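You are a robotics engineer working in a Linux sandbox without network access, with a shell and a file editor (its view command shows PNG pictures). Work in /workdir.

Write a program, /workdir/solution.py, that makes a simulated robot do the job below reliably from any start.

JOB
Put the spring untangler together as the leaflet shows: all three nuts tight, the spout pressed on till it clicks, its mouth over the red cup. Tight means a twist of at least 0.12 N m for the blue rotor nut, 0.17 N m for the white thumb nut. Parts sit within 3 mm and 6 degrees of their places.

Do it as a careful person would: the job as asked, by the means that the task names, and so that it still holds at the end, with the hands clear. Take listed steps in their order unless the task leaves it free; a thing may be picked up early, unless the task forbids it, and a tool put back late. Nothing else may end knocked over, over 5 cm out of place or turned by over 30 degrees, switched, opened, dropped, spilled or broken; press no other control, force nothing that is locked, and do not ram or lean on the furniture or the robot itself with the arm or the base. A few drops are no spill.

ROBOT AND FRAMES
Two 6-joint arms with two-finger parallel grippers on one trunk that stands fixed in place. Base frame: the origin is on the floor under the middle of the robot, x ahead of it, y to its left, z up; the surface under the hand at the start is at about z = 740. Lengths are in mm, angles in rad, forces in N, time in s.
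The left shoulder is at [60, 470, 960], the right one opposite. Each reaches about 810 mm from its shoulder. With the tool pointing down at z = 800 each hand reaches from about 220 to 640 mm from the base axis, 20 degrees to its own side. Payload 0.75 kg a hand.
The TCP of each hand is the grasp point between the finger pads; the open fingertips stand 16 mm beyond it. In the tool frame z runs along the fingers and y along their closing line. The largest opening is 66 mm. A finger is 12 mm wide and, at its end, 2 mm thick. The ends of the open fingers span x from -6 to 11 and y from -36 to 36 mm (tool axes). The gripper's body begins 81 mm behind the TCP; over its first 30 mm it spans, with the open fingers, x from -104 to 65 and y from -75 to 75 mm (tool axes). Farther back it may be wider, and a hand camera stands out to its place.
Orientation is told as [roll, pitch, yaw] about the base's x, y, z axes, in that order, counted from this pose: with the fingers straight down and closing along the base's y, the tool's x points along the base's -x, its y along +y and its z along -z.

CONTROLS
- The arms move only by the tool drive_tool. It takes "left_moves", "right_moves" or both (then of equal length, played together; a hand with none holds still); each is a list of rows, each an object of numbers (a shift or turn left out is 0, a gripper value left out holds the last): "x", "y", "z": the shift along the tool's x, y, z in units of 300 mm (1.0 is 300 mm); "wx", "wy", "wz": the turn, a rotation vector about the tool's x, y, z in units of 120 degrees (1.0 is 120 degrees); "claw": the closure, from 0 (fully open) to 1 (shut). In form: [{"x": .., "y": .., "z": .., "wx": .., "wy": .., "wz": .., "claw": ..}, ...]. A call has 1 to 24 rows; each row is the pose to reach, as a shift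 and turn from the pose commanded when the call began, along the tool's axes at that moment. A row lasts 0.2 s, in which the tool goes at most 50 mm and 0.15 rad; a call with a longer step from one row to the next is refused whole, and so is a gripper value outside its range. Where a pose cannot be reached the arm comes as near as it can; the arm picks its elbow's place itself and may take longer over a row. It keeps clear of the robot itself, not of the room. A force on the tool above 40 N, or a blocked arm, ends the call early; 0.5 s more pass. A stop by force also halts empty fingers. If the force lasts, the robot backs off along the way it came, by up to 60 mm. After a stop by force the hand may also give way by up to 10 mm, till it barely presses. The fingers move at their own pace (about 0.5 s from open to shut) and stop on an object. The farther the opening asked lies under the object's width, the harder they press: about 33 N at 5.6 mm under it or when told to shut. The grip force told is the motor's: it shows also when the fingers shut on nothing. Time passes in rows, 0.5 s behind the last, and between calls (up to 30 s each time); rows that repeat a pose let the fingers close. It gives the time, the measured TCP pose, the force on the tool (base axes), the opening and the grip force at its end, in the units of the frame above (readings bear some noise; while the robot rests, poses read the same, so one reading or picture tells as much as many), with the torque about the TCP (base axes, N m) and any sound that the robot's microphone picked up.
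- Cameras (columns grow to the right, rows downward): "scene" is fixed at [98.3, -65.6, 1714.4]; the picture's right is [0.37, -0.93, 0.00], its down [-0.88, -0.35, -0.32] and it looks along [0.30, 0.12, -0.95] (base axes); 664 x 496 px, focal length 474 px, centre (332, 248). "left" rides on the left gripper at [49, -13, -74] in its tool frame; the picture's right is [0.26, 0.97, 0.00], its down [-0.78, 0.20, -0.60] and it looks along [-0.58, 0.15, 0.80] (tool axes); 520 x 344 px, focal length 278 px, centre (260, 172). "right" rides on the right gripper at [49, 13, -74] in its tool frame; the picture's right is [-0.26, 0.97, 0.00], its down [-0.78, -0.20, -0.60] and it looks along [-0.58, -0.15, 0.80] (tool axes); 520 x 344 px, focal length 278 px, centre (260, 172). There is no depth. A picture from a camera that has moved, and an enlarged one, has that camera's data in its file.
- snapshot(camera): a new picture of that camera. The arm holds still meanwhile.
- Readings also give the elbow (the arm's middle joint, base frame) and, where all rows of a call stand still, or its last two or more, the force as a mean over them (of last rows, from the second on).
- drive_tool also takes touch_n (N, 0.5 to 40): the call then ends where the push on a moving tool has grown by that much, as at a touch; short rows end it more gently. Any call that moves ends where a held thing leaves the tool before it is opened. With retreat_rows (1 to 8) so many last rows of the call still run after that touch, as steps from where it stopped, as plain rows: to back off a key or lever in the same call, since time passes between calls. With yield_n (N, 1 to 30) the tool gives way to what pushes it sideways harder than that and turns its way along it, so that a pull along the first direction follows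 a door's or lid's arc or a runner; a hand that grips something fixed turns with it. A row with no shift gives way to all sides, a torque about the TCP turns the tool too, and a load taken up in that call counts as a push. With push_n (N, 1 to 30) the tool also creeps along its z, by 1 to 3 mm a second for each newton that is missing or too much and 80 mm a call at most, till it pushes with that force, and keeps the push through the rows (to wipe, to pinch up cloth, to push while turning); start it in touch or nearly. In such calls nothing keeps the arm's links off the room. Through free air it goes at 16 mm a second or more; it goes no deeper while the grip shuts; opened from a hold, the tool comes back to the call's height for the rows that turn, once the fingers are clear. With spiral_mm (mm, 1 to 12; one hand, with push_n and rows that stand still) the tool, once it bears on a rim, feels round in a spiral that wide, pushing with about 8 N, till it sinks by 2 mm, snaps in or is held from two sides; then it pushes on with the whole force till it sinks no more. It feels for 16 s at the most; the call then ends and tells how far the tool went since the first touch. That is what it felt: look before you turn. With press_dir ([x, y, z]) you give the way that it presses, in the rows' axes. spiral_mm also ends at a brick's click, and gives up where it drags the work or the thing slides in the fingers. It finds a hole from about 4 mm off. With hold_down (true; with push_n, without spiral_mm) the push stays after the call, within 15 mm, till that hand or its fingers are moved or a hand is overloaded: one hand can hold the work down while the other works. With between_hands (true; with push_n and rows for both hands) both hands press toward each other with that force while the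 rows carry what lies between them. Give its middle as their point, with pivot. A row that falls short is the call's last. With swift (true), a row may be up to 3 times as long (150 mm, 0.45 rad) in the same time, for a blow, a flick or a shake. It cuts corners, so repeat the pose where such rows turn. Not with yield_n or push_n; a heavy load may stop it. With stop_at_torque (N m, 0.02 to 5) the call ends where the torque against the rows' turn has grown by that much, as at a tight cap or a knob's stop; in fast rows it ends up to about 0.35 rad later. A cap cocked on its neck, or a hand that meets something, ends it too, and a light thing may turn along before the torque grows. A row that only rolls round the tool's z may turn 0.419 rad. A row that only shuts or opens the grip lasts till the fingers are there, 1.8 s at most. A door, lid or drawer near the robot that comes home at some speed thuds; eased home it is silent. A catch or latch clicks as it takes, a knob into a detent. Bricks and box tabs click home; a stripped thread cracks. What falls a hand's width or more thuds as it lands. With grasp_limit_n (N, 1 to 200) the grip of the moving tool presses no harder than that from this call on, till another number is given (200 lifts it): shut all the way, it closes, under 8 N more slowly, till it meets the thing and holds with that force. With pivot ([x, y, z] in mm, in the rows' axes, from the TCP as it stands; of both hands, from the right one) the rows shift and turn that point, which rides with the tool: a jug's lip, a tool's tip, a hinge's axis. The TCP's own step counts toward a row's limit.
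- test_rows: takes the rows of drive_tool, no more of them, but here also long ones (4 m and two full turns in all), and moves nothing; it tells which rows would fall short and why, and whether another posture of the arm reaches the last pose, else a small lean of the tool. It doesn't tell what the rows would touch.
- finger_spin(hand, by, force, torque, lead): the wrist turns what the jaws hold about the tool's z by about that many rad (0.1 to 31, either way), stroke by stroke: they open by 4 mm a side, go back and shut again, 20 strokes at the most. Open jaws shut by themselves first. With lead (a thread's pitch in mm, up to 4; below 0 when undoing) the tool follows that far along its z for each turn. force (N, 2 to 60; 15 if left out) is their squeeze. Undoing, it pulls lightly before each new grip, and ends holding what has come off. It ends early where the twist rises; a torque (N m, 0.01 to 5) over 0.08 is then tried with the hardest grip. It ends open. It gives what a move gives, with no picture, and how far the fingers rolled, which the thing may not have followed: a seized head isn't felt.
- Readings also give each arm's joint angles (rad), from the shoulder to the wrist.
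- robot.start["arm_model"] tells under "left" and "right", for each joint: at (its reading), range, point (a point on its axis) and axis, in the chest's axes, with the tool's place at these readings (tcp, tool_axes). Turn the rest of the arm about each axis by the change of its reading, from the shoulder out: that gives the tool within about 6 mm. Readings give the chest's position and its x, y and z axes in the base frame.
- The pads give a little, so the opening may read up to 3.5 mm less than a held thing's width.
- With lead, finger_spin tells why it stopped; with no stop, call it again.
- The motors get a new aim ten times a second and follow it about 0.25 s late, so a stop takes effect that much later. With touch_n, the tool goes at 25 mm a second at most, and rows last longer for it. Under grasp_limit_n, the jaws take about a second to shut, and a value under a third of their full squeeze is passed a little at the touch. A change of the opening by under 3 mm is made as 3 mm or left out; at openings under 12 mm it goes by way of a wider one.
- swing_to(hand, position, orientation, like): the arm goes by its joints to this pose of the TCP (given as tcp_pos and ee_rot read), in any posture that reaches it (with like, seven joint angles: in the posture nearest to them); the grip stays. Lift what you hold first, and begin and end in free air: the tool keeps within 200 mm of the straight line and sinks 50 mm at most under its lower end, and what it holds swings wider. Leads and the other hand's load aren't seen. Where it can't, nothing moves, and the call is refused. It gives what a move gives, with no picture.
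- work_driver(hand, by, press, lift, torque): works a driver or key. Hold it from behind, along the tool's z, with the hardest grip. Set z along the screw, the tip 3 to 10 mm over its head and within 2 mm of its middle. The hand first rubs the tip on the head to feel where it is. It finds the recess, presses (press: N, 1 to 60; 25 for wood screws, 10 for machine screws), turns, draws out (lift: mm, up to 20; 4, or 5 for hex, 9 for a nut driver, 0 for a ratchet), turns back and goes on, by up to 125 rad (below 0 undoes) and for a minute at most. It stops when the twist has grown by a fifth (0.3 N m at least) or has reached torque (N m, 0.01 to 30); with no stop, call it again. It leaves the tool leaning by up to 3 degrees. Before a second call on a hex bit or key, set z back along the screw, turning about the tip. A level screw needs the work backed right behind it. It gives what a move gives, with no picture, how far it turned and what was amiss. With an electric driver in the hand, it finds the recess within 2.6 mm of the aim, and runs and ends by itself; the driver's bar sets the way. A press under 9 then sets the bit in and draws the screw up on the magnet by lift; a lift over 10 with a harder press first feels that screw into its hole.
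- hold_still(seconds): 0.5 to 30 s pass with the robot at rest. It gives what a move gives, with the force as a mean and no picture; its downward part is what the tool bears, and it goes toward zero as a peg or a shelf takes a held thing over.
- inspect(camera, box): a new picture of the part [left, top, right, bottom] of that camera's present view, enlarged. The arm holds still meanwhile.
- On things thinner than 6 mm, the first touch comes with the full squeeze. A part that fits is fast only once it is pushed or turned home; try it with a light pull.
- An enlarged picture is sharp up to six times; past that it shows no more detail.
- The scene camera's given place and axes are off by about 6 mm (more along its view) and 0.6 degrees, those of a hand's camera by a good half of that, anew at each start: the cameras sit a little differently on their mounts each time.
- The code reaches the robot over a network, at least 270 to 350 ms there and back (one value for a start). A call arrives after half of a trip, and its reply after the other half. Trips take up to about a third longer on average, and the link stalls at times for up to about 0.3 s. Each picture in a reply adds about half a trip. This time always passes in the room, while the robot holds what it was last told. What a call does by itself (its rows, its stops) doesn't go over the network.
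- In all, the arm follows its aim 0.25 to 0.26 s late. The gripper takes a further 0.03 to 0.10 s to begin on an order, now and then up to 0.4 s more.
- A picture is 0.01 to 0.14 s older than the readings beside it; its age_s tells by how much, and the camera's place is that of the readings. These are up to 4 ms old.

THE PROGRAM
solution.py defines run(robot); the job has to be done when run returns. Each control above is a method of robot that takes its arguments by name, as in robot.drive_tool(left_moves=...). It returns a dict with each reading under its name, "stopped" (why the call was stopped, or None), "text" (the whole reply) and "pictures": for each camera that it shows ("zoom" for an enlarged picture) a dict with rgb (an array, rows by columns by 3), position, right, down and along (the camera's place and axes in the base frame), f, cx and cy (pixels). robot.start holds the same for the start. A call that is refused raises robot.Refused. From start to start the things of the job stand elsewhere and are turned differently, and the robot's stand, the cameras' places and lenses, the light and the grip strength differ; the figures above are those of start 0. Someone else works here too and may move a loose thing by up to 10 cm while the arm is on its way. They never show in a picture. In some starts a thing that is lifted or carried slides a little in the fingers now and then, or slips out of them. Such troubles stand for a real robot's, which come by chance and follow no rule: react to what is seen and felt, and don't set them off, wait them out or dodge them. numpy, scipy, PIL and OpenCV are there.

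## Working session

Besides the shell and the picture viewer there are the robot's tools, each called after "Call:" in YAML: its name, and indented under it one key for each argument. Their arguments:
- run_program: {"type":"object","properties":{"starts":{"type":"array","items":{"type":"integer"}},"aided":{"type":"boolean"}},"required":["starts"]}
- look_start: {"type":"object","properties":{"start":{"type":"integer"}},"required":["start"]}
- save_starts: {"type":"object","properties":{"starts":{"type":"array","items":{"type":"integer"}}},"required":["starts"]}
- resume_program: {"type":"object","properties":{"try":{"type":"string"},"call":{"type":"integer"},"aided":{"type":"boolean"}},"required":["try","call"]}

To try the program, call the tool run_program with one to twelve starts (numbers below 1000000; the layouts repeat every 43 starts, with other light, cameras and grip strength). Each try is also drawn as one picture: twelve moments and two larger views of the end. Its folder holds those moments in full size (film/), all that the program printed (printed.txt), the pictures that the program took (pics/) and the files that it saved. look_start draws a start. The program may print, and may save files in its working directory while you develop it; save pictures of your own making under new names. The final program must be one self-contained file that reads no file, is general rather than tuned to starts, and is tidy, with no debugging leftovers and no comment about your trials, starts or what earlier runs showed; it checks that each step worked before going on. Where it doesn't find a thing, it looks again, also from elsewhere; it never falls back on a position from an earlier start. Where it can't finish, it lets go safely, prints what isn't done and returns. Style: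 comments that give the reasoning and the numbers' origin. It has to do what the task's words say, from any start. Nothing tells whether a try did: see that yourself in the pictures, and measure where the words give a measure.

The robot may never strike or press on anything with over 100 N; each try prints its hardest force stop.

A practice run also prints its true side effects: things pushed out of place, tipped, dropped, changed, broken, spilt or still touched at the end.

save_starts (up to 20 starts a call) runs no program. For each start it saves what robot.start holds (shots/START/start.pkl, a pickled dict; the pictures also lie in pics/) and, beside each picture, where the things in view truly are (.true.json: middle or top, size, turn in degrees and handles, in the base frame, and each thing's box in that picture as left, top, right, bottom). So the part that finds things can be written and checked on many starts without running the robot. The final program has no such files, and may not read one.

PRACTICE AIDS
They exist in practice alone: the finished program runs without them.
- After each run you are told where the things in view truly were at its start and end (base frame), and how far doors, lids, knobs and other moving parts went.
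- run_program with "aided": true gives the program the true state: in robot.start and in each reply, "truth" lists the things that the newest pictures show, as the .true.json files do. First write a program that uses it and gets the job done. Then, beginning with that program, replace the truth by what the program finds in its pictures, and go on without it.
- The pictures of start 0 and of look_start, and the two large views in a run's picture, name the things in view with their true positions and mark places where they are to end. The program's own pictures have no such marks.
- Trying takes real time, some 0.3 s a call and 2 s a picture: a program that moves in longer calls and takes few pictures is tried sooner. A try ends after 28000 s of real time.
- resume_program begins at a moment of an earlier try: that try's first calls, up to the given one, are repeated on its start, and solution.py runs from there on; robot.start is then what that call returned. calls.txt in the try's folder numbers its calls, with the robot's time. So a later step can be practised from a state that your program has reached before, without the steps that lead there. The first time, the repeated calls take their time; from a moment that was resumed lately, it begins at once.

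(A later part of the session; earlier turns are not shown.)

```bash
cd /workdir && sed -n 2020,2415p solution.py
```

```text
# -------------------------------------------------------------------------- handling the parts

HOVER = 55.0                                          # how far before a grip the hand looks
ASIDE = 45.0                                          # from there to a second viewpoint


class Grip:
    """A hold, turned about the part's axis, for one arm: G is the tool in the part's frame."""

    def __init__(self, cost, arm, hold, G):
        self.cost, self.arm, self.hold, self.G = cost, arm, hold, G


@lru_cache(maxsize=None)
def usable_holds(name, snug=False):
    """The holds at which the open gripper clears the part itself, also on the way in."""
    room = Room(skin(name))
    return [hold for hold in (map(Hold.snug, HOLDS[name]) if snug else HOLDS[name])
            if all(room.clearance(backed(hold.G, d), gripper(hold.opening)) > 1.5
                   for d in (0, 12, 30))]


def onward_holds(name, T, was_over):
    """The holds that get a part that lies at T nearer to upright. The tool leans by 52 degrees at
    most, so a part that was upside down is first laid on its side, then turned round from above."""
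    holds = usable_holds(name)
    if name == "spout":
        return [hold for hold in holds if not hold.fits]
    if was_over and T[2, 2] > -0.5:
        return [hold for hold in holds if hold.G[2, 2] < 0.1]
    rest = flat(0, 0) @ RESTS[name][int(T[2, 2] < -0.5)]
    return [hold for hold in holds
            if any(tool[2, 2] < -0.6 and above_table(tool, gripper(hold.opening)) > 1.2
                   for tool in (rest @ S @ hold.G for S in ROUND[::12]))]


def attitudes(part, takers):
    """(In which attitude, for whom) a part may be set down, the best first: none more fallen over
    than it is now. With no taker in mind, it may at last be let go as it hangs in the hand."""
    rests = [(rest, takers) for rest in RESTS[part.name]
             if part.name == "spout" or rest[2, 2] > part.T[2, 2] - 0.5]
    if not takers:
        return rests + [(laid(part.name, part.T), [])]
    if part.name != "spout" and len(rests) > 1:       # to stand it up is a gain wherever it is
        rests.insert(1, (rests[0][0], []))
    return rests


def lies_on(upper, lower):
    """Whether one loose part reaches over another."""
    above, below = (apply(part.T, skin(part.name)) for part in (upper, lower))
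    over = cKDTree(below[:, :2]).query(above[:, :2])[0] < 1.5
    under = cKDTree(above[:, :2]).query(below[:, :2])[0] < 1.5
    return over.sum() > 40 and above[over, 2].mean() > below[under, 2].mean() + 3


class Hands(Bench):
    """Picking things up, setting them down and passing them from hand to hand."""

    def each_grip(self, part, T, room, holds=None, turns=None, lift=45.0, arms=None):
        """The best way for each arm and hold to have the part at T."""
        holds = usable_holds(part.name) if holds is None else holds
        for arm, hold in product(arms or self.arms.values(), holds):
            tools = [(*strain(arm, T @ S @ hold.G), T @ S @ hold.G) for S in turns or part.same
                     if (T @ S @ hold.G)[2, 2] < -0.5]
            best, cloud = (np.inf, None), gripper(hold.opening)
            for cost, q, tool in sorted(tools, key=lambda t: t[0]):
                if cost >= best[0]:
                    break
                ways = [backed(tool, HOVER), raised(tool, lift)]
                cost = max(cost, *(strain(arm, way)[0] for way in ways))
                if cost >= best[0] or above_table(tool, cloud) < 1.2:
                    continue
                clear = min(room.clearance(tool, cloud), room.clearance(tool, forearm(arm.hand, q)))
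                for way in [backed(tool, 20), raised(tool, 20), *ways]:
                    clear = min(clear, room.clearance(way, cloud)) if clear > hold.margin else clear
                if clear > hold.margin:
                    # What has failed once is tried from another side: 35 degrees or 20 mm away.
                    cost += 2 * sum(abs((tool - failed) * (1, 1, 1, 0.03)).max() < 0.6
                                    for failed in self.failed_grips)
                    best = min(best, (cost + (7 / clear) ** 2, tool), key=lambda t: t[0])
            if best[1] is not None:
                yield Grip(best[0] + hold.cost, arm, hold, inv(T) @ best[1])

    def grips(self, *what, **how):
        return sorted(self.each_grip(*what, **how), key=lambda grip: grip.cost)

    def graspable(self, part, room):
        return any(self.each_grip(part, part.T, room))

    def carried(self, part, grip, T, room, turns, lift):
        """The best of T's turns for a part that is held with this grip; None if none will do."""
        grips = self.grips(part, T, room, [grip.hold.slid(grip.G)], turns, lift, [grip.arm])
        return T @ grips[0].G @ inv(grip.G) if grips else None

    def grip_of(self, arm):
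        part, H = arm.holding
        return Grip(0.0, arm, part.hold, inv(H))

    # Picking up and setting down.

    def reach_for(self, part, grip):
        """Puts the open fingers round a thing, looking at it twice on the way."""
        arm, hold = grip.arm, grip.hold
        wide = self.room().clearance(backed(part.T @ grip.G, HOVER), gripper(WIDEST)) > 6
        opening = WIDEST if wide else hold.opening
        arm.open_to(min(opening, max(arm.opening, hold.opening)), grasp_limit_n=200)
        self.watch("scene")
        self.travel(arm, backed(part.T @ grip.G, HOVER))
        if abs(arm.opening - opening) > 2:
            arm.open_to(opening)
        if self.holder(part):
            self.size_up(arm, part)
        else:
            self.watch("scene")
            self.watch(arm.hand)
            self.look_at(arm, part, 4.0)
        if min(self.room([part]).clearance(part.T @ grip.G, gripper(hold.opening)) - 1.0,
               above_table(part.T @ grip.G, gripper(hold.opening))) < 0:
            raise Trouble(f"there is no room for the fingers at the {part.name}")
        arm.open_to(hold.opening)
        if norm(gap(arm.tool(), backed(part.T @ grip.G, HOVER))[:3]) > 25:
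            self.travel(arm, backed(part.T @ grip.G, HOVER))
        self.slide(arm, backed(part.T @ grip.G, 22))
        arm.home_in(backed(part.T @ grip.G, 22), across=1.5, height=4, degrees=1.5)
        self.look_at(arm, part, 1.0)
        if norm(gap(arm.tool(), backed(part.T @ grip.G, 22))[:3]) > 20:
            raise Trouble(f"the hand has lost its way to the {part.name}")
        self.slide(arm, backed(part.T @ grip.G, 2), speed=5.0)
        arm.home_in(part.T @ grip.G, (0, 0, 10), across=0.9 if "nut" in part.name else 1.2,
                    height=1.2, degrees=1.2)

    def close(self, arm, part, hold):
        arm.open_to(0, grasp_limit_n=GRIP_LIMIT.get(part.name, 200))
        # The pads give, so the opening reads up to 3.5 mm less than the width.
        if not max(0.3, hold.width - 5) < arm.opening < hold.width + 3:
            arm.open_to(hold.opening, grasp_limit_n=200)
            self.back_off(arm)
            raise Trouble(f"the fingers didn't close on the {part.name} as they should")

    def grasp(self, part, grip):
        self.failed_grips.append(part.T @ grip.G)                     # unless it works out
        self.reach_for(part, grip)
        self.close(grip.arm, part, grip.hold)
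        self.failed_grips.pop()

    def pick_up(self, part, grip):
        """From the table or out of the other hand."""
        arm, giver = grip.arm, self.holder(part)
        self.grasp(part, grip)
        H = inv(arm.tool()) @ part.T
        H[1, 3] -= apply(H @ grip.G, (0, 0, 10))[1]                    # closing has centred it
        if giver:
            self.let_go(giver)
        arm.holding, part.hold, part.astray = (part, H), grip.hold, False
        part.came_from = None if giver else part.T
        if giver:
            self.back_off(giver)
            self.measure_held(arm, giver.hand)        # its own camera sees it from one end only
        else:
            self.lift(arm, 40)
        self.measure_held(arm)

    def is_fast(self, arm):
        """Pulls straight up, a little harder each time. A loose part weighs next to nothing, so it
        follows while only the joints' friction of about 5 N shows; 20 N would lift the base."""
        start = arm.tool()
        for aim in [arm.pushing(force * UP) for force in np.arange(2, 20, 2.5)]:
            self.checked(arm, arm.ease_to(aim))
            if arm.force[2] < -11:
                break
            if (arm.tool() - start)[2, 3] > 6:
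                return False
        arm.relax()
        return True

    def lift(self, arm, height):
        """Lifts what is held, or lets go of it if it is fast on the untangler."""
        (part, H), start = arm.holding, arm.tool()
        if perched(part.name, start @ H) and self.is_fast(arm):
            self.let_go(arm)
            part.fitted = norm((part.T - self.base.T @ part.place)[:2, 3]) < 20
            part.tight = part.fitted and part.name == "spout"
            self.back_off(arm)
            raise Trouble(f"the {part.name} is fast where it is")
        self.slide(arm, raised(start, 14), speed=5.0)
        self.slide(arm, raised(start, height), speed=8.0)

    def let_go(self, arm):
        part, H = arm.holding
        part.T, arm.holding = arm.tool() @ H, None
        arm.relax()                                   # else the hand would drop as it opens
        arm.open_to(part.hold.opening, grasp_limit_n=200)

    def back_off(self, arm):
        self.slide(arm, backed(arm.tool(), 20), speed=5.0)
        if arm.joints(backed(arm.tool(), HOVER - 20)) is not None:
            self.slide(arm, backed(arm.tool(), HOVER - 20))

    def set_down(self, arm, T):
        part = arm.holding[0]
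        self.watch("scene")
        self.shunned.append(apply(T, skin(part.name)))                # unless it gets down there
        self.travel(arm, raised(T, 30) @ inv(arm.holding[1]))
        self.watch("scene")
        self.measure_held(arm)
        goal = T @ inv(arm.holding[1])
        self.slide(arm, raised(goal, 5), speed=6.0)
        if (arm.tool() - goal)[2, 3] < 15:
            arm.home_in(raised(goal, 4), across=3, height=3, degrees=1.5, tries=8)
            self.lower(arm, goal)
        if (arm.tool() - goal)[2, 3] > 10:
            self.slide(arm, raised(arm.tool(), 30), speed=6.0)
            raise Trouble(f"something is in the way under the {part.name}")
        self.shunned.pop()
        self.let_go(arm)
        part.T = levelled(part.name, part.T)
        self.back_off(arm)
        self.look_at(arm, part, 3.0)

    # Moving parts about on the table.

    def spots(self, part, arm, takers, rest):
        """Free places for a part in this attitude, the best first: its pose there, and the turns
        that fit in."""
        space = self.clutter.space(np.vstack([
            self.room([part]).points, self.later_room(part).points, *self.shunned,
            *(apply(B, skin("base")) for B in self.course)]))
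        xy = self.clutter.xy[::2, ::2].reshape(-1, 2)
        far, stretch = (np.min([np.linalg.norm(xy - SHOULDER[a.hand][:2], axis=1) for a in arms], 0)
                        for arms in (takers or [arm], [arm]))
        remote = (((far - 520).clip(0) / 35) ** 2 + ((stretch - 520).clip(0) / 70) ** 2
                  + ((260 - xy[:, 0]).clip(0) / 20) ** 2
                  + np.linalg.norm(xy - part.T[:2, 3], axis=1) / 500)
        spins = part.same if abs(rest[2, 2]) < 0.99 else ROUND[:1]
        foot = np.unique((apply(rest, skin(part.name)) / 9).round() * (9, 9, 0), axis=0)
        spare = np.array([space[self.clutter.cells(xy[:, None] + apply(S, foot)[:, :2])].min(1)
                          for S in ROUND]).T
        most, chosen, spots = spare.max(1), [], []
        for k in np.argsort(np.where(most < 7, np.inf, remote + (24 / most.clip(1)) ** 2)):
            if most[k] < 7 or len(chosen) == 28:
                break
            if all(norm(xy[k] - at) >= 25 for at in chosen):
                chosen.append(xy[k])
                turns = [[inv(rest) @ S @ rest @ spin for spin in spins]
                         for S, mm in zip(ROUND, spare[k]) if mm >= max(min(most[k] - 6, 16), 7)]
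                # A fallen part can be righted from one end only, so each turn counts as a place.
                spots += [(flat(*xy[k]) @ rest, some)
                          for some in (turns[::2] if len(spins) > 1 else [sum(turns, [])])]
        return spots

    def spot(self, part, grip, takers, spots, direct):
        """The first of these places to which this grip can take a part, and where one of the
        takers (if any are named) can go on with it: if `direct`, with a hold that can fit it."""
        room, later = self.room([part]), self.later_room(part)
        # Not every hold that can pick a part up can also put it in its place.
        fitting = [hold for hold in usable_holds(part.name) if hold.fits]
        fitting = [g.hold for g in self.each_grip(part, self.site() @ part.place, later, fitting,
                                                  part.turns, part.hover, takers)] or fitting
        for T, turns in spots:
            T = self.carried(part, grip, T, room, turns, 30)
            if T is None:
                continue
            arms, holds, most = takers, fitting if direct else usable_holds(part.name), np.inf
            if T[2, 2] <= 0.99:
                holds = onward_holds(part.name, T, part.T[2, 2] < -0.9)
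            # Either hand may right a fallen part, but an awkward grip seldom gets it anywhere.
            if T[2, 2] <= 0.9 and part.name != "spout":
                arms, most = None, 5.0 if direct else np.inf
            onward = (g.cost < most for g in self.each_grip(part, T, later, holds, arms=arms))
            if (not takers or any(onward)) and not self.hems_in(part, T):
                return T
        return None

    def hems_in(self, part, T):
        """Whether a part set down at T would keep the hands from a neighbour."""
        there = [smeared(apply(T, skin(part.name)), 6)]
        return any(not self.graspable(p, self.later_room(p, [part], there))
                   and self.graspable(p, self.later_room(p, [part]))
                   for p in self.loose() if p is not part and norm((p.T - T)[:2, 3]) < 150)

    def shift(self, part, takers, direct=True):
        """Moves a loose part to a free spot where a taker can get at it; tells whether there was
        a way."""
        self.uncover(part)
        room, snug = self.room([part]), usable_holds(part.name, snug=True)
        grips = self.grips(part, part.T, room) or self.grips(part, part.T, room, snug)
        for rest, wanted in attitudes(part, takers):
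            spots, tried = {}, []
            for grip in grips:
                # The lean decides how far out the part can be set down, so each lean gets its turn.
                tried.append((grip.arm, round(grip.G[2, 2], 1)))
                if tried.count(tried[-1]) > 3:
                    continue
                if grip.arm not in spots:
                    spots[grip.arm] = self.spots(part, grip.arm, wanted, rest)
                if self.spot(part, grip, wanted, spots[grip.arm], direct) is not None:
                    log(f"  moving the {part.name} with the {grip.arm.hand} hand")
                    self.pick_up(part, grip)
                    self.put_away(grip.arm, takers)
                    return True
        return False

    def put_away(self, arm, takers):
        (part, H), grip = arm.holding, self.grip_of(arm)
        part.T = arm.tool() @ H
        for hoped, direct in ((takers, True), (takers, False), ([], False)):
            for rest, wanted in attitudes(part, hoped):
                T = self.spot(part, grip, wanted, self.spots(part, arm, wanted, rest), direct)
                if T is not None:
                    return self.set_down(arm, T)
        if part.came_from is None:
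            raise Trouble(f"there is nowhere to set the {part.name} down")
        self.set_down(arm, part.came_from)

    def free_hands(self, but=None):
        for arm in self.arms.values():
            if arm.holding and arm.holding[0] is not but:
                self.put_away(arm, self.takers(arm.holding[0]))

    def takers(self, part):
        """The arm that is to take a part from the table."""
        at = apply(self.site(), part.place[:3, 3])
        arm = min(self.arms.values(), key=lambda arm: norm((at - SHOULDER[arm.hand])[:2]))
        return [self.other(arm) if part.name == "spout" else arm]

    def clear_away(self, part):
        return self.shift(part, self.takers(part)) or self.shift(part, [])

    def uncover(self, part):
        for other in self.loose():
            if other is not part and lies_on(other, part) and not self.clear_away(other):
                raise Trouble(f"the {other.name} can't be taken off the {part.name}")

    def make_room(self, part):
        """Moves the neighbours that keep the hands from a part; tells whether there were any."""
        if self.graspable(part, self.room([part])):
            return False
        near = sorted(self.loose(), key=lambda p: norm((p.T - part.T)[:3, 3]))[1:4]
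        return any(self.graspable(part, self.room([part, *group]))
                   and all(map(self.clear_away, group))
                   for count in (1, 2) for group in combinations(near, count))

    def free_and_move(self, part):
        return self.clear_away(part) or self.make_room(part) and self.clear_away(part)

    # From hand to hand.

    def meeting(self, given, placings):
        """The other hand's best grip on a part that is held with `given`, and the part's pose in
        the air for that; None if the two hands would be in each other's way."""
        giver, best = given.arm, (np.inf, None, None)
        points = gripper(given.hold.opening)[:, :3]
        there = Room(*(apply(backed(given.G, d), points) for d in (0, 25)))
        for grip in placings:
            clear = min(there.clearance(backed(grip.G, d), gripper(grip.hold.opening))
                        for d in (0, 25, HOVER))
            if grip.arm is giver or clear < 4:
                continue
            # The hands lean toward each other alike, each from its own side.
            down = unit(given.G[:3, 2] + grip.G[:3, 2])
            across = unit(given.G[:3, 2] - grip.G[:3, 2]) * MIRROR[giver.hand]
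            R = np.array([np.cross(down, across), across, -down])
            stations = [(g.arm, backed(g.G, d)) for g in (given, grip) for d in (0, HOVER)]
            stations.append((grip.arm, pose(ASIDE * given.G[:3, 2]) @ backed(grip.G, HOVER)))
            for _ in range(60):
                T = pose(self.rng.uniform((280, -70, 1000), (420, 70, 1070)),
                         turn(self.rng.normal(size=3) * (0.15, 0.3, 0.5)) @ R)
                cost = (grip.cost + (10 / clear) ** 2
                        + np.mean([strain(arm, T @ G)[0] for arm, G in stations]))
                if cost < best[0]:
                    best = cost, grip, T
        return best

    def size_up(self, arm, part):
        """Finds a part that the other hand holds out. With both hands leaning, the arms disagree
        by up to 15 mm, and one view tells little of distance; so a second is taken from aside."""
        cov = spinless(part, seen_from(pose(middle_of(part.name, part.T)), part.T, 7, 2.5))
        picture, found = self.close_view(arm.hand, part, part.T, cov, 25)
        if picture is not None:
            self.slide(arm, pose(ASIDE * self.other(arm).tool()[:3, 2]) @ arm.tool())
            found = self.close_view(arm.hand, part, found.T, cov, 25, [picture])[1]
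        if not convincing(part.name, found, expected=True):
            raise Trouble(f"the {part.name} doesn't show in the other hand")
        part.T = found.T

    def hand_over(self, part, giver, placings):
        _, grip, T = self.meeting(self.grip_of(giver), placings)
        if grip is None:
            return self.put_away(giver, self.takers(part))
        log(f"  passing the {part.name} to the {grip.arm.hand} hand")
        self.travel(giver, T @ inv(giver.holding[1]))
        self.measure_held(giver)
        part.T = giver.tool() @ giver.holding[1]
        self.pick_up(part, grip)
```

```bash
cd /workdir && sed -n 2415,2845p solution.py
```

```text
        self.pick_up(part, grip)


# ----------------------------------------------------------------------------- fitting the parts

# Farthest from a shoulder, along the table, that the upright tool works over the rods' tips.
UPRIGHT_REACH = 552.0
# The task asks for 0.12 and 0.17 N m; the rest is margin for what the wrist's reading is off.
TWIST = {"blue nut": 0.22, "white nut": 0.27}
# A nut slides down its rod to this height over its seat; there the thread, of 1 mm pitch, takes it.
THREAD, PITCH = 5.8, 1.0
# A nut is spun by its upper half, since the hand sinks a little with the strokes.
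SPIN_HEIGHT = 2.5
# How far over its seat a part is brought before it is turned or pressed home.
STAND_OFF = {"blue nut": THREAD, "white nut": THREAD, "spout": 4.0}
# Where a part is tried, round the place that the pictures give for it.
PECKS = [np.zeros(3)] * 4 + [rz(2.4 * k) @ (0.7 + 0.1 * k, 0, 0) for k in range(8)]
RIM = np.vstack([np.linspace((*a, 0), (*b, 0), 20) for a, b in zip(PLATE, np.roll(PLATE, 1, 0))])


def overreach(B):
    """How far the places that need an upright tool lie beyond the nearer arm's reach."""
    places = apply(B, [(0, ROD_Y, 0), (0, -ROD_Y, 0), (SPIGOT_X, 0, 0), (0, 0, 0)])[:, :2]
    far = np.min([np.linalg.norm(places - at[:2], axis=1) for at in SHOULDER.values()], axis=0)
    return far.max() - UPRIGHT_REACH


def drawn(B, x, shift, swerve=0.0):
    """The base after its point (x, 0) has been drawn by a short shift. It swivels like a trailer:
    its friction centres on the plate's middle and resists turning as if it acted 100 mm from
    there, or about twice as far where the pads' friction on the wide dish adds to it."""
    lever = (x - PLATE[:, 0].mean()) * B[:3, 0]
    yaw = yaw_of(B) + swerve + np.cross(lever, shift)[2] / (lever @ lever + (100 + x) ** 2)
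    return flat(*(apply(B, (x, 0, 0)) + shift)[:2], yaw, B[2, 3]) @ pose((-x, 0, 0))


def too_near(distances, passing, final):
    """Whether the plate's rim (a row for each pose) comes nearer than this, and than it is now."""
    now, *later = distances.min(1)
    return min(later) < min(passing, now - 1) or later[-1] < min(final, now - 1)


class Fitter(Hands):
    """The things that are done to the base."""

    # Drawing the base into reach.

    def walled_in(self):
        """The loose parts that only the base keeps the hands from. With each come the ways to
        take it that would be open otherwise, as lists of (tool's pose, points) that need room."""
        there, gone = self.room(self.loose()), self.room([self.base, *self.loose()])
        walled = {}
        for part in self.loose():
            holds = usable_holds(part.name) + usable_holds(part.name, snug=True)
            if any(self.each_grip(part, part.T, there, holds)):
                continue
            grips = [g for S in part.same for g in self.each_grip(part, part.T, gone, holds, [S])]
            for grip in sorted(grips, key=lambda grip: grip.cost)[:30]:
                tool, cloud = part.T @ grip.G, gripper(grip.hold.opening)
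                walled.setdefault(part, []).append(
                    [(tool, forearm(grip.arm.hand, grip.arm.joints(tool))),
                     *((T, cloud) for T in (tool, backed(tool, HOVER), raised(tool, 45)))])
        return walled

    def plan_drag(self, stuck):
        """The grip and the course that bring the base into reach and off the parts that it walls
        in. They disturb the fewest parts, and none that is `stuck`. No grip if none would help.

        The arms are ten times softer across their reach than along it, so the base is drawn
        roughly toward the shoulder.
        """
        B, loose = self.base.T, [p for p in self.loose() if p not in stuck]
        walled, near = self.walled_in().values(), overreach(B) < 0
        if near and not walled:
            return None, [], []
        fixed = self.clutter.space(self.room([self.base, *loose]).points)
        others = [(p, cKDTree(apply(p.T, skin(p.name))[:, :2])) for p in loose]
        fitted = [apply(B @ A, shape.skin()) for shape, A in self.body(self.base)[1:]]
        grips, plans = self.grips(self.base, B, self.room([self.base], fitted), lift=0), []
        for arm, x in {(grip.arm, grip.hold.contact[0]): 0 for grip in grips}:
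            inward = unit((SHOULDER[arm.hand] - apply(B, (x, 0, 0))) * (1, 1, 0))
            for aside, length in product(range(-45, 46, 5), range(20, 300, 10)):
                course, count = [B], length // 35 + 1
                for _ in range(count):
                    course.append(drawn(course[-1], x, rz(aside * DEG) @ inward * length / count))
                rims, over = np.array([apply(A, RIM) for A in course]), overreach(course[-1])
                if (not (-150 if walled else -50) < over < max(-10, overreach(B) - 30)
                        or too_near(fixed[self.clutter.cells(rims)], 14, 14)):
                    continue
                blockers = [p for p, tree in others
                            if too_near(tree.query(rims[..., :2])[0], 10, 18)]
                # A course that gets it only part of the way is a last resort.
                cost = (len(blockers) + length / 120 + max(over / 50, -1) + (aside / 35) ** 2
                        + (aside / 32) ** 6 + abs(yaw_of(inv(B) @ course[-1]))
                        + (over >= -10) * (8 + over / 10))
                plans.append((cost, arm, x, course, blockers))
        itself, best = Room(apply(B, skin("base")), *fitted), (np.inf, None, [], [])
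        for cost, arm, x, course, blockers in sorted(plans, key=lambda plan: plan[0]):
            if cost >= best[0]:
                break
            # The base ends up to 10 mm from where it is meant to.
            left = sum(not any(all(itself.clearance(B @ inv(course[-1]) @ T, cloud) > 12
                                   for T, cloud in way) for way in ways) for ways in walled)
            cost += 6 * left
            if cost >= best[0] or near and left == len(walled):
                continue
            room, way = self.room([self.base, *blockers]), unit(apply(course[-1] - B, (x, 0, 0)))
            for grip in [g for g in grips if g.arm is arm and g.hold.contact[0] == x]:
                # A pull across the pads is held by their shape, one along them by friction only.
                total = cost + 1.2 * (1 - (way @ (B @ grip.G)[:3, 1]) ** 2)
                if total + 0.3 * grip.cost >= best[0]:
                    continue
                tools = [(pose(apply(A - B, (x, 0, 0))) @ B @ grip.G, A) for A in course[1:]]
                tools.append((backed(tools[-1][0], HOVER), course[-1]))
                worst, cloud = max(strain(arm, T)[0] for T, _ in tools), gripper(grip.hold.opening)
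                total += 0.3 * max(worst, grip.cost)
                if total < best[0] and all(
                        room.clearance(T, cloud) > 6 and itself.clearance(B @ inv(A) @ T, cloud) > 3
                        for T, A in tools):
                    best = total, grip, course, blockers
        if best[1] is None and not near:
            raise Trouble("there is no way to draw the base into reach")
        return best[1:]

    def drag(self, grip):
        """The base weighs more than a hand may lift, but it slides with about 12 N. It is drawn
        along its course a little at a time, for as long as it follows and its way is clear."""
        arm, x, course = grip.arm, grip.hold.contact[0], self.course
        self.grasp(self.base, grip)
        space = self.clutter.space(self.room([self.base]).points)
        start, pin, trim = arm.tool(), apply(self.base.T, (x, 0, 0)), np.zeros(3)
        pull = 11 * unit(apply(course[-1] - course[0], (x, 0, 0))) + 3 * UP
        for goal in course[1:]:
            B, target = self.base.T, apply(goal, (x, 0, 0))
            # With each step it swivels by up to 5 degrees more or less than foreseen.
            ahead = [drawn(B, x, t * (target - apply(B, (x, 0, 0))), t * swerve * DEG)
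                     for swerve, t in product((-5, 5), (0.5, 1))]
            rims = np.array([apply(A, RIM) for A in (B, *ahead)])
            q = arm.joints(pose((target - pin + trim) * (1, 1, 0)) @ start, arm.q)
            blocked = goal is not course[1] and too_near(space[self.clutter.cells(rims)], 3, 3)
            if q is None or blocked:
                break
            lead = arm.pushing(pull, q - arm.q) - arm.q + sag(arm.q)
            stopped = arm.ease_to(q - sag(q) + lead)["stopped"]
            held = pin + (arm.tool() - start)[:3, 3]
            trim = np.clip(trim + 0.7 * (target - held), -12, 12)      # the soft arm gives way
            self.base.T = drawn(B, x, held - apply(B, (x, 0, 0)))
            seen = not stopped and self.look_at_base(arm, 4.0)
            if not seen or norm((held - apply(self.base.T, (x, 0, 0)))[:2]) > 6:
                break
        arm.relax()
        arm.open_to(grip.hold.opening)
        self.back_off(arm)
        self.find_base(arm)

    def hemmed_in(self):
        """The loose parts that no hand could get at once the untangler stands beside them."""
        return [p for p in self.loose() if not self.graspable(p, self.later_room(p, self.parts))]

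    def draw_base_near(self):
        self.free_hands()
        stuck = []
        for _ in range(14):
            grip, self.course, blockers = self.plan_drag(stuck)
            for part in blockers:
                if not self.free_and_move(part):
                    stuck.append(part)
                    break
            else:
                for part in self.hemmed_in():
                    self.free_and_move(part)
                if grip is None:
                    return
                log(f"  drawing the base by {(self.site() - self.base.T)[:2, 3].round()} mm with "
                    f"the {grip.arm.hand} hand")
                self.drag(grip)
                stuck = []
        raise Trouble("the base doesn't come into reach")

    # Putting a part on.

    def placings(self, part):
        """The grips with which a part can be put in its place."""
        holds = [hold for hold in usable_holds(part.name) if hold.fits]
        grips = self.grips(part, self.base.T @ part.place, self.room([part]), holds, part.turns,
                           part.hover)
        # The camera looks to one side of its fingers. It should see the part, and the base past it.
        T = raised(self.base.T @ part.place, part.hover)
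        for grip in grips:
            lens = copy(self.rig.lenses[grip.arm.hand])
            lens.pose = T @ grip.G @ grip.arm.mount()
            grip.cost += 2 * (middle_of(part.name, inv(grip.G))[1] * MIRROR[grip.arm.hand] > 10)
            grip.cost += 2 * (len(Sight(lens, self.body(self.base), self.base.T,
                                        [(part.shape, T)]).points) < 110)
        return grips

    def bring_nearer(self, part):
        """One move toward getting a part to its taker; tells whether there was any."""
        takers, before = self.takers(part), self.base.T
        # Little of the table is in the reach of both arms, but a leaning hand gets farther.
        if (self.shift(part, takers) or self.make_room(part)
                or self.shift(part, takers, direct=False) or self.shift(part, [])):
            return True
        if part in self.walled_in():
            self.draw_base_near()
        return self.base.T is not before

    def fetch(self, part):
        """Gets the part into a hand that can fit it; returns that arm."""
        for _ in range(7):
            placings, arm = self.placings(part), self.holder(part)
            costs = {(grip.arm, grip.hold): grip.cost for grip in placings}
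            if not placings:
                raise Trouble(f"no hand can get to the place of the {part.name}")
            if arm and (arm, part.hold) in costs:
                return arm
            if arm:
                self.hand_over(part, arm, placings)
                continue
            self.uncover(part)
            grips = self.grips(part, part.T, self.room([part]))
            ways = [(grip.cost + costs.get((grip.arm, grip.hold), np.inf), grip) for grip in grips]
            # The spout lies on its side, so it has to change hands to be held from above.
            if part.name == "spout":
                ways += [(grip.cost + self.meeting(grip, placings)[0], grip) for grip in grips[:30]]
            cost, grip = min(ways, key=lambda way: way[0], default=(np.inf, None))
            if cost < np.inf:
                self.pick_up(part, grip)
            elif not self.bring_nearer(part):
                self.doubt_place(part)
                raise Trouble(f"no hand can get at the {part.name}")
        if not self.holder(part):
            self.doubt_place(part)
        raise Trouble(f"the {part.name} doesn't get to a hand that can fit it")

    def put_on(self, part, arm):
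        """Brings the held part over its place and lowers it there.

        The hand strays by up to 1.5 mm on its way down, more than the holes allow. So where the
        part comes to rest too high, it is lifted a little and tried again, later also round about.
        """
        T = self.carried(part, self.grip_of(arm), self.base.T @ part.place, self.room(), part.turns,
                         part.hover)
        if T is None:
            self.put_away(arm, self.takers(part))
            raise Trouble(f"the {part.name} lay badly in the fingers")
        part.place, depth = inv(self.base.T) @ T, STAND_OFF.get(part.name, 0.0)

        def tool(height, aside=np.zeros(3)):
            return pose(aside + height * UP) @ self.base.T @ part.place @ inv(arm.holding[1])

        def off():
            return gap(self.base.T @ part.place, arm.tool() @ arm.holding[1])
        self.travel(arm, tool(part.hover))
        if not self.look_at_base(arm, 1.0):
            self.find_base(arm)
            self.travel(arm, tool(part.hover))
        self.measure_held(arm)
        rest, inside, self.rig.clicked = part.entry, 0, False
        # Low over the base, the edges that show through the drum would be taken for its own.
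        opaque = part.name != "drum"
        for k, aside in enumerate(PECKS):
            if k and k % 3 == 0 and not opaque:
                self.slide(arm, tool(part.hover), speed=6.0)
                self.measure_held(arm)
            self.slide(arm, tool(rest + 6), speed=6.0)
            if k % 3 == 0:
                if opaque:
                    self.measure_held(arm)
                self.look_at_base(arm, 1.0)
            arm.home_in(tool(rest + 2.5, aside), arm.holding[1][:3, 3], across=0.5, height=1.5,
                        degrees=1.2, tries=10)
            if arm.dip(off()[2] - max(rest - 3, depth + 1)):
                self.lower(arm, tool(depth))
                if opaque:
                    self.measure_held(arm)            # it may have given way in the fingers
            straight = norm(off()[:2]) < 3.5 and norm(off()[3:5]) < 6 * DEG
            rest = min(off()[2], part.entry + 2) if straight else part.entry
            # Heights are measured to about 2 mm, so one that keeps coming up gets more leeway.
            if self.rig.clicked or straight and rest < depth + 2.2 + min(inside, 2):
                return
            inside += rest < part.entry - 4
        raise Trouble(f"the {part.name} doesn't go on")

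    def press_home(self, part, arm):
        """Presses straight down, harder and harder, until it clicks. All aims are reckoned from
        the first posture, so that the wrist resists being bent aside."""
        for aim in [arm.pushing(-force * UP) for force in range(8, 54, 4)]:
            before = arm.force[2]
            if self.rig.clicked or arm.ease_to(aim)["stopped"]:
                break
            if arm.force[2] < before - 15:            # at its limit, the robot has dropped the aim
                arm.forget_aim()
                break
        arm.relax()
        # A click may go unheard, but only a part that has clicked withstands a pull.
        if not self.rig.clicked and not self.is_fast(arm):
            raise Trouble(f"the {part.name} hasn't clicked")
        part.tight = True

    def seat(self, part, arm, shift=1.5, degrees=2.5):
        """How a fitted part sits, as a six-vector from its place; None if it doesn't show."""
        place = self.base.T @ part.place
        cov = spinless(part, spread([shift, shift, 3.0], degrees))
        found = self.close_view(arm.hand, part, raised(place, max(part.height, 0)), cov, 12)[1]
        return gap(place, found.T) if found.count >= 20 and found.edges > 0.42 else None

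    def confirm(self, part, arm):
        """Sees that a part sits within the task's 3 mm and 6 degrees. One view can mislead, so
        it takes three against it before the part counts as loose again."""
        seats = []
        for k in range(3):
            if k:
                self.look_from_above(arm, apply(self.base.T, part.place[:3, 3]))
            self.check_base(arm, 1.0)
            seat = self.seat(part, arm)
            if seat is not None:
                if norm(seat[:3] - max(part.height, 0) * UP) < 2.6 and norm(seat[3:]) < 5 * DEG:
                    return
                seats.append(seat)
        if part.tight:                                # pulling at it would only lift the base
            if seats:
                self.doubts.add(f"the {part.name} is fast, but looks off its place")
            return
        part.fitted, part.astray = False, True
        part.T = self.base.T @ part.place @ nudge(np.median(seats, axis=0)) if seats else None
        if seats or not self.search([part]):
            raise Trouble(f"the {part.name} doesn't sit right")
        part.fitted = True
        self.doubts.add(f"the {part.name} was felt to go on, but doesn't show")

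    # Nuts.

    def spinning(self, part):
        """The tool's pose for turning a nut on its rod."""
        return raised(self.base.T @ part.place, max(part.height, 0) + SPIN_HEIGHT) @ part.hold.G

    def take_nut(self, part):
        """Puts the open fingers round a nut that is on its rod; returns the arm."""
        holds = [hold for hold in HOLDS[part.name] if hold.fits]
        grips = self.grips(part, self.base.T @ part.place, self.room([part]), holds)
        if not grips:
            raise Trouble(f"no hand can get to the {part.name}")
        arm, part.hold = grips[0].arm, grips[0].hold.slid(grips[0].G)
        arm.open_to(part.hold.opening, grasp_limit_n=200)
        self.travel(arm, backed(self.spinning(part), HOVER - 12))
        if not self.look_at_base(arm, 2.0):
            self.find_base(arm)
            self.travel(arm, backed(self.spinning(part), HOVER - 12))
        # Counted turns tell its height better than a picture, unless it hasn't followed them.
        seat = self.seat(part, arm, shift=0.5, degrees=0.3)
        if seat is not None and abs(seat[2] - part.height) > 3:
            part.height = float(np.clip(seat[2], 0, THREAD))
        self.slide(arm, backed(self.spinning(part), 18))
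        arm.home_in(backed(self.spinning(part), 18), across=2, height=4, degrees=1.5)
        self.slide(arm, self.spinning(part), speed=5.0)
        arm.relax()
        return arm

    def centre_on(self, part, arm):
        """Sets the wrist's axis on the rod's, as it drifts a little with every stroke."""
        R, before = arm.tool()[:3, :3], arm.aim
        lag = np.clip(arm.q - arm.aim - sag(arm.q), -STICKING, STICKING)
        arm.home_in(pose(self.spinning(part)[:3, 3], turn(np.cross(R[:, 2], -UP)) @ R), (0, 0, 10),
                    across=1.0, height=1.8, degrees=1.5, tries=8)
        if arm.aim is not before:                     # the next stroke will shake the joints loose
            arm.ease_to(arm.q - sag(arm.q) - lag)

    def stroke(self, part, arm):
        """The wrist's angles between which the fingers, opened round a nut, keep clear."""
        points = self.room([part]).points
        room = Room(points[points[:, 2] > arm.tool()[2, 3] - FINGER_TIP + 6])
        angles = np.arange(-2.8, 2.81, 0.1)
        cloud = gripper(part.hold.width + 6)
        clear = np.array([room.clearance(arm.tool(np.r_[arm.q[:5], a]), cloud) for a in angles])
        runs, _ = ndimage.label(clear > min(8.0, clear.max() - 1))
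        run = runs[np.argmin(np.where(runs > 0, abs(angles - arm.q[5]), np.inf))]
        # After three quarters of a turn each new grip centres the hand across the last one.
        return angles[runs == run][:48][[0, -1]][::MIRROR[arm.hand]]

    def tighten(self, part, arm, last):
        """Turns on slowly with the hardest grip. Tells whether the twist has stopped the wrist
        twice running before it got to `last`."""
        way, stops = MIRROR[arm.hand], 0
        arm.open_to(0, grasp_limit_n=200)
        while stops < 2 and way * (last - arm.q[5]) > 0.15:
            arm.roll_to(arm.q[5])                     # the stop counts from the twist at the start
            before = arm.q[5]
            reply = arm.roll_to(before + way * min(way * (last - before), 0.8), step=0.035,
                                stop_at_torque=TWIST[part.name])
            stops = stops + 1 if "torque" in (reply["stopped"] or "") else 0
            if reply["stopped"] and not stops:
                raise Trouble(f"the {arm.hand} arm was stopped: {reply['stopped']}")
        return stops == 2

    def screw(self, part, stop_short=0.0):
        """Turns a nut down, stroke by stroke, until it is tight or `stop_short` over its seat."""
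        if part.tight or stop_short and part.height < stop_short + 0.1:
            return
        arm = self.take_nut(part)
        self.centre_on(part, arm)
        first, last = self.stroke(part, arm)
        way, opening, seated = MIRROR[arm.hand], part.hold.width + 6, False
        while not part.tight and (not stop_short or part.height > stop_short + 0.1):
            if part.height < -4:
                raise Trouble(f"the {part.name} turns without getting tight")
            # The closed fingers follow the nut; if they end up off its place, the base has crept.
            crept = norm((arm.tool() - self.spinning(part))[:2, 3]) > 1.2
            self.checked(arm, arm.roll_to(first, opening))
            if crept:
                self.look_at_base(arm, 1.0)
            self.centre_on(part, arm)
            if not stop_short and (seated or part.height < 0.3):
                part.tight = self.tighten(part, arm, last)
            else:
                # A light grip slips at about 0.2 N m, so a late stop does the thread no harm.
                angle = min(abs(last - first), (part.height - stop_short) * 2 * PI / PITCH)
                reply = arm.roll_to(first + way * angle, 0, 0.4 if part.height > 1.3 else 0.2,
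                                    grasp_limit_n=15, stop_at_torque=0.1)
                seated = bool(reply["stopped"]) and part.height < 2.5
            part.height -= PITCH * max(abs(arm.q[5] - first), 0.6) / (2 * PI)
            if abs(arm.opening - part.hold.width) > 3.5:
                raise Trouble(f"the fingers have lost the {part.name}")
        arm.open_to(opening, grasp_limit_n=200)
        self.back_off(arm)
        if part.tight:
            part.height = 0.0
            self.confirm(part, arm)


# ------------------------------------------------------------------------------------- the job
```

```bash
cd /workdir && sed -n 2845,3010p solution.py
```

```text
# ------------------------------------------------------------------------------------- the job

class Job(Fitter):
    """The leaflet's steps, and what is done when one goes wrong."""

    def steps(self):
        rotor, blue, drum, lid, white, twin, cup, spout, funnel = self.parts
        # One white nut alone would tip the lid, so the first waits just over its seat.
        return [("calibrate the cameras on the base", self.calibrate),
                ("find the parts", self.survey),
                ("draw the base into reach", self.draw_base_near),
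                ("put the rotor on", lambda: self.add(rotor)),
                ("screw the blue nut tight", lambda: self.add_nut(blue)),
                ("put the drum on", lambda: self.add(drum)),
                ("put the lid on", lambda: self.add(lid)),
                ("run the first white nut down", lambda: self.add_nut(white, 0.6)),
                ("screw the second white nut tight", lambda: self.add_nut(twin)),
                ("screw the first white nut tight", lambda: self.add_nut(white)),
                ("put the cup in its dish", lambda: self.add(cup)),
                ("press the spout on", lambda: self.add(spout)),
                ("put the funnel in its socket", lambda: self.add(funnel)),
                ("look the work over", self.look_over)]

    def seek(self, parts):
        """Returns the parts that don't show. A nut is small enough to hide under the spout."""
        missing, spout = self.search(parts), self.parts[-2]
        if (any("nut" in part.name for part in missing) and spout in self.loose()
                and spout.came_from is None):
            self.shunned.append(smeared(apply(spout.T, skin("spout")), 25))
            moved = self.free_and_move(spout)
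            self.shunned.pop()
            if moved:
                return self.search(missing)
        return missing

    def survey(self):
        for part in self.seek([p for p in (self.board, *self.parts) if p.T is None
                               and not self.holder(p)]):
            log(f"  the {part.name} doesn't show yet")

    def add(self, part):
        """Fits a part, unless that is done, and sees that it sits right."""
        arm = self.takers(part)[0]
        self.free_hands(but=part)
        if not part.fitted:
            self.choose(part)
            if not self.placings(part):
                self.draw_base_near()
            arm = self.fetch(part)
            self.put_on(part, arm)
            if part.name == "spout":
                self.press_home(part, arm)
            part.fitted, part.height = True, THREAD * (part.name in TWIST)
            self.let_go(arm)
            self.back_off(arm)
        self.confirm(part, arm)

    def add_nut(self, part, stop_short=0.0):
        if not part.fitted:
            self.add(part)
        self.free_hands()
        self.screw(part, stop_short)

    def choose(self, part):
        """Makes sure that the part's whereabouts are known; of two alike, it gets the handier."""
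        if self.holder(part):
            return
        shoulder = SHOULDER[self.takers(part)[0].hand]
        alike = [p for p in self.loose() if p.name == part.name]
        if alike:
            nearest = min(alike, key=lambda p: norm(p.T[:3, 3] - shoulder))
            part.T, nearest.T = nearest.T, part.T
        elif self.seek([part]):
            raise Trouble(f"the {part.name} is nowhere to be seen")

    def look_over(self):
        """The parts that a later step might have brushed against."""
        for part in self.parts[-3:]:
            self.add(part)

    def withdraw(self, arm):
        """Gets a hand out of whatever it is in or on."""
        room, cloud = self.room(extra=[self.outline(self.other(arm))]), self.load(arm)
        if min(room.clearance(arm.tool(), cloud), above_table(arm.tool(), cloud)) > 15:
            return
        arm.relax()
        if arm.holding:
            self.lift(arm, 32)
        else:
            arm.open_to(arm.opening + 8, grasp_limit_n=200)
            self.back_off(arm)

    def recover(self, afresh):
        """Frees the hands, with `afresh` also of what they hold, and takes stock."""
        self.course = []
        for arm in sorted(self.arms.values(), key=lambda arm: bool(arm.holding)):
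            self.withdraw(arm)
            if arm.holding and afresh:
                self.put_away(arm, self.takers(arm.holding[0]))
            if not arm.holding:
                self.park(arm)
        if self.calibrated:
            self.review()

    def review(self):
        """Something has moved, so other things may have, too."""
        lost = [p for p in self.parts if not p.fitted and not self.holder(p) and p.T is None]
        due = next((p for p in self.parts if not p.fitted), None)
        known = [self.base, *self.loose()]
        if due in lost and due.astray:
            self.search_on_top(due)
            lost = [p for p in lost if p.T is None]
        for arm in self.arms.values():
            self.park(arm)
        unseen = [p for p in known if not convincing(
            p.name, self.close_view("scene", p, p.T, resting(p, p.T, 1.0), 12)[1])]
        for part in unseen:                           # it may only be hidden from the scene camera
            arm = self.watcher(part.T[:3, 3])
            if part is self.base:
                self.find_base(arm)
            else:
                self.look_from_above(arm, middle_of(part.name, part.T))
                lost += [part] * (not self.update(arm, part, 3.0))
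        self.search(lost)

    def persist(self, step):
        for attempt in range(8):
            try:
                if attempt:
                    self.recover(afresh=attempt % 2 == 0)
                step()
                return True
            except Trouble as trouble:
                log(f"  {trouble}")
        return False

    def leave(self):
        """Sets down what is still held and takes the hands away."""
        def unload(arm):
            if arm.holding:
                self.put_away(arm, [])
        for arm in sorted(self.arms.values(), key=lambda arm: bool(arm.holding)):
            for move in (self.withdraw, *[unload] * 3, self.park):    # it may take several spots
                try:
                    move(arm)
                except Trouble as trouble:
                    log(f"  {trouble}")


def run(robot):
    job = Job(robot)
    steps = job.steps()
    while steps:
        log(steps[0][0])
        if not job.persist(steps[0][1]):
            break
        steps.pop(0)
    job.leave()
    for doubt in sorted(job.doubts):
        log("In doubt:", doubt)
    log("Not done: " + "; ".join(title for title, _ in steps) if steps else "All steps are done.")
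```

```bash
cd /workdir && md5sum solution.py && cp solution.py dev/final_candidate.py && df -h /workdir | tail -1
```

```text
27bd3d048a302de0d13f8702ceaa6135  solution.py
/dev/vda        252G   12G   71G  14% /
```

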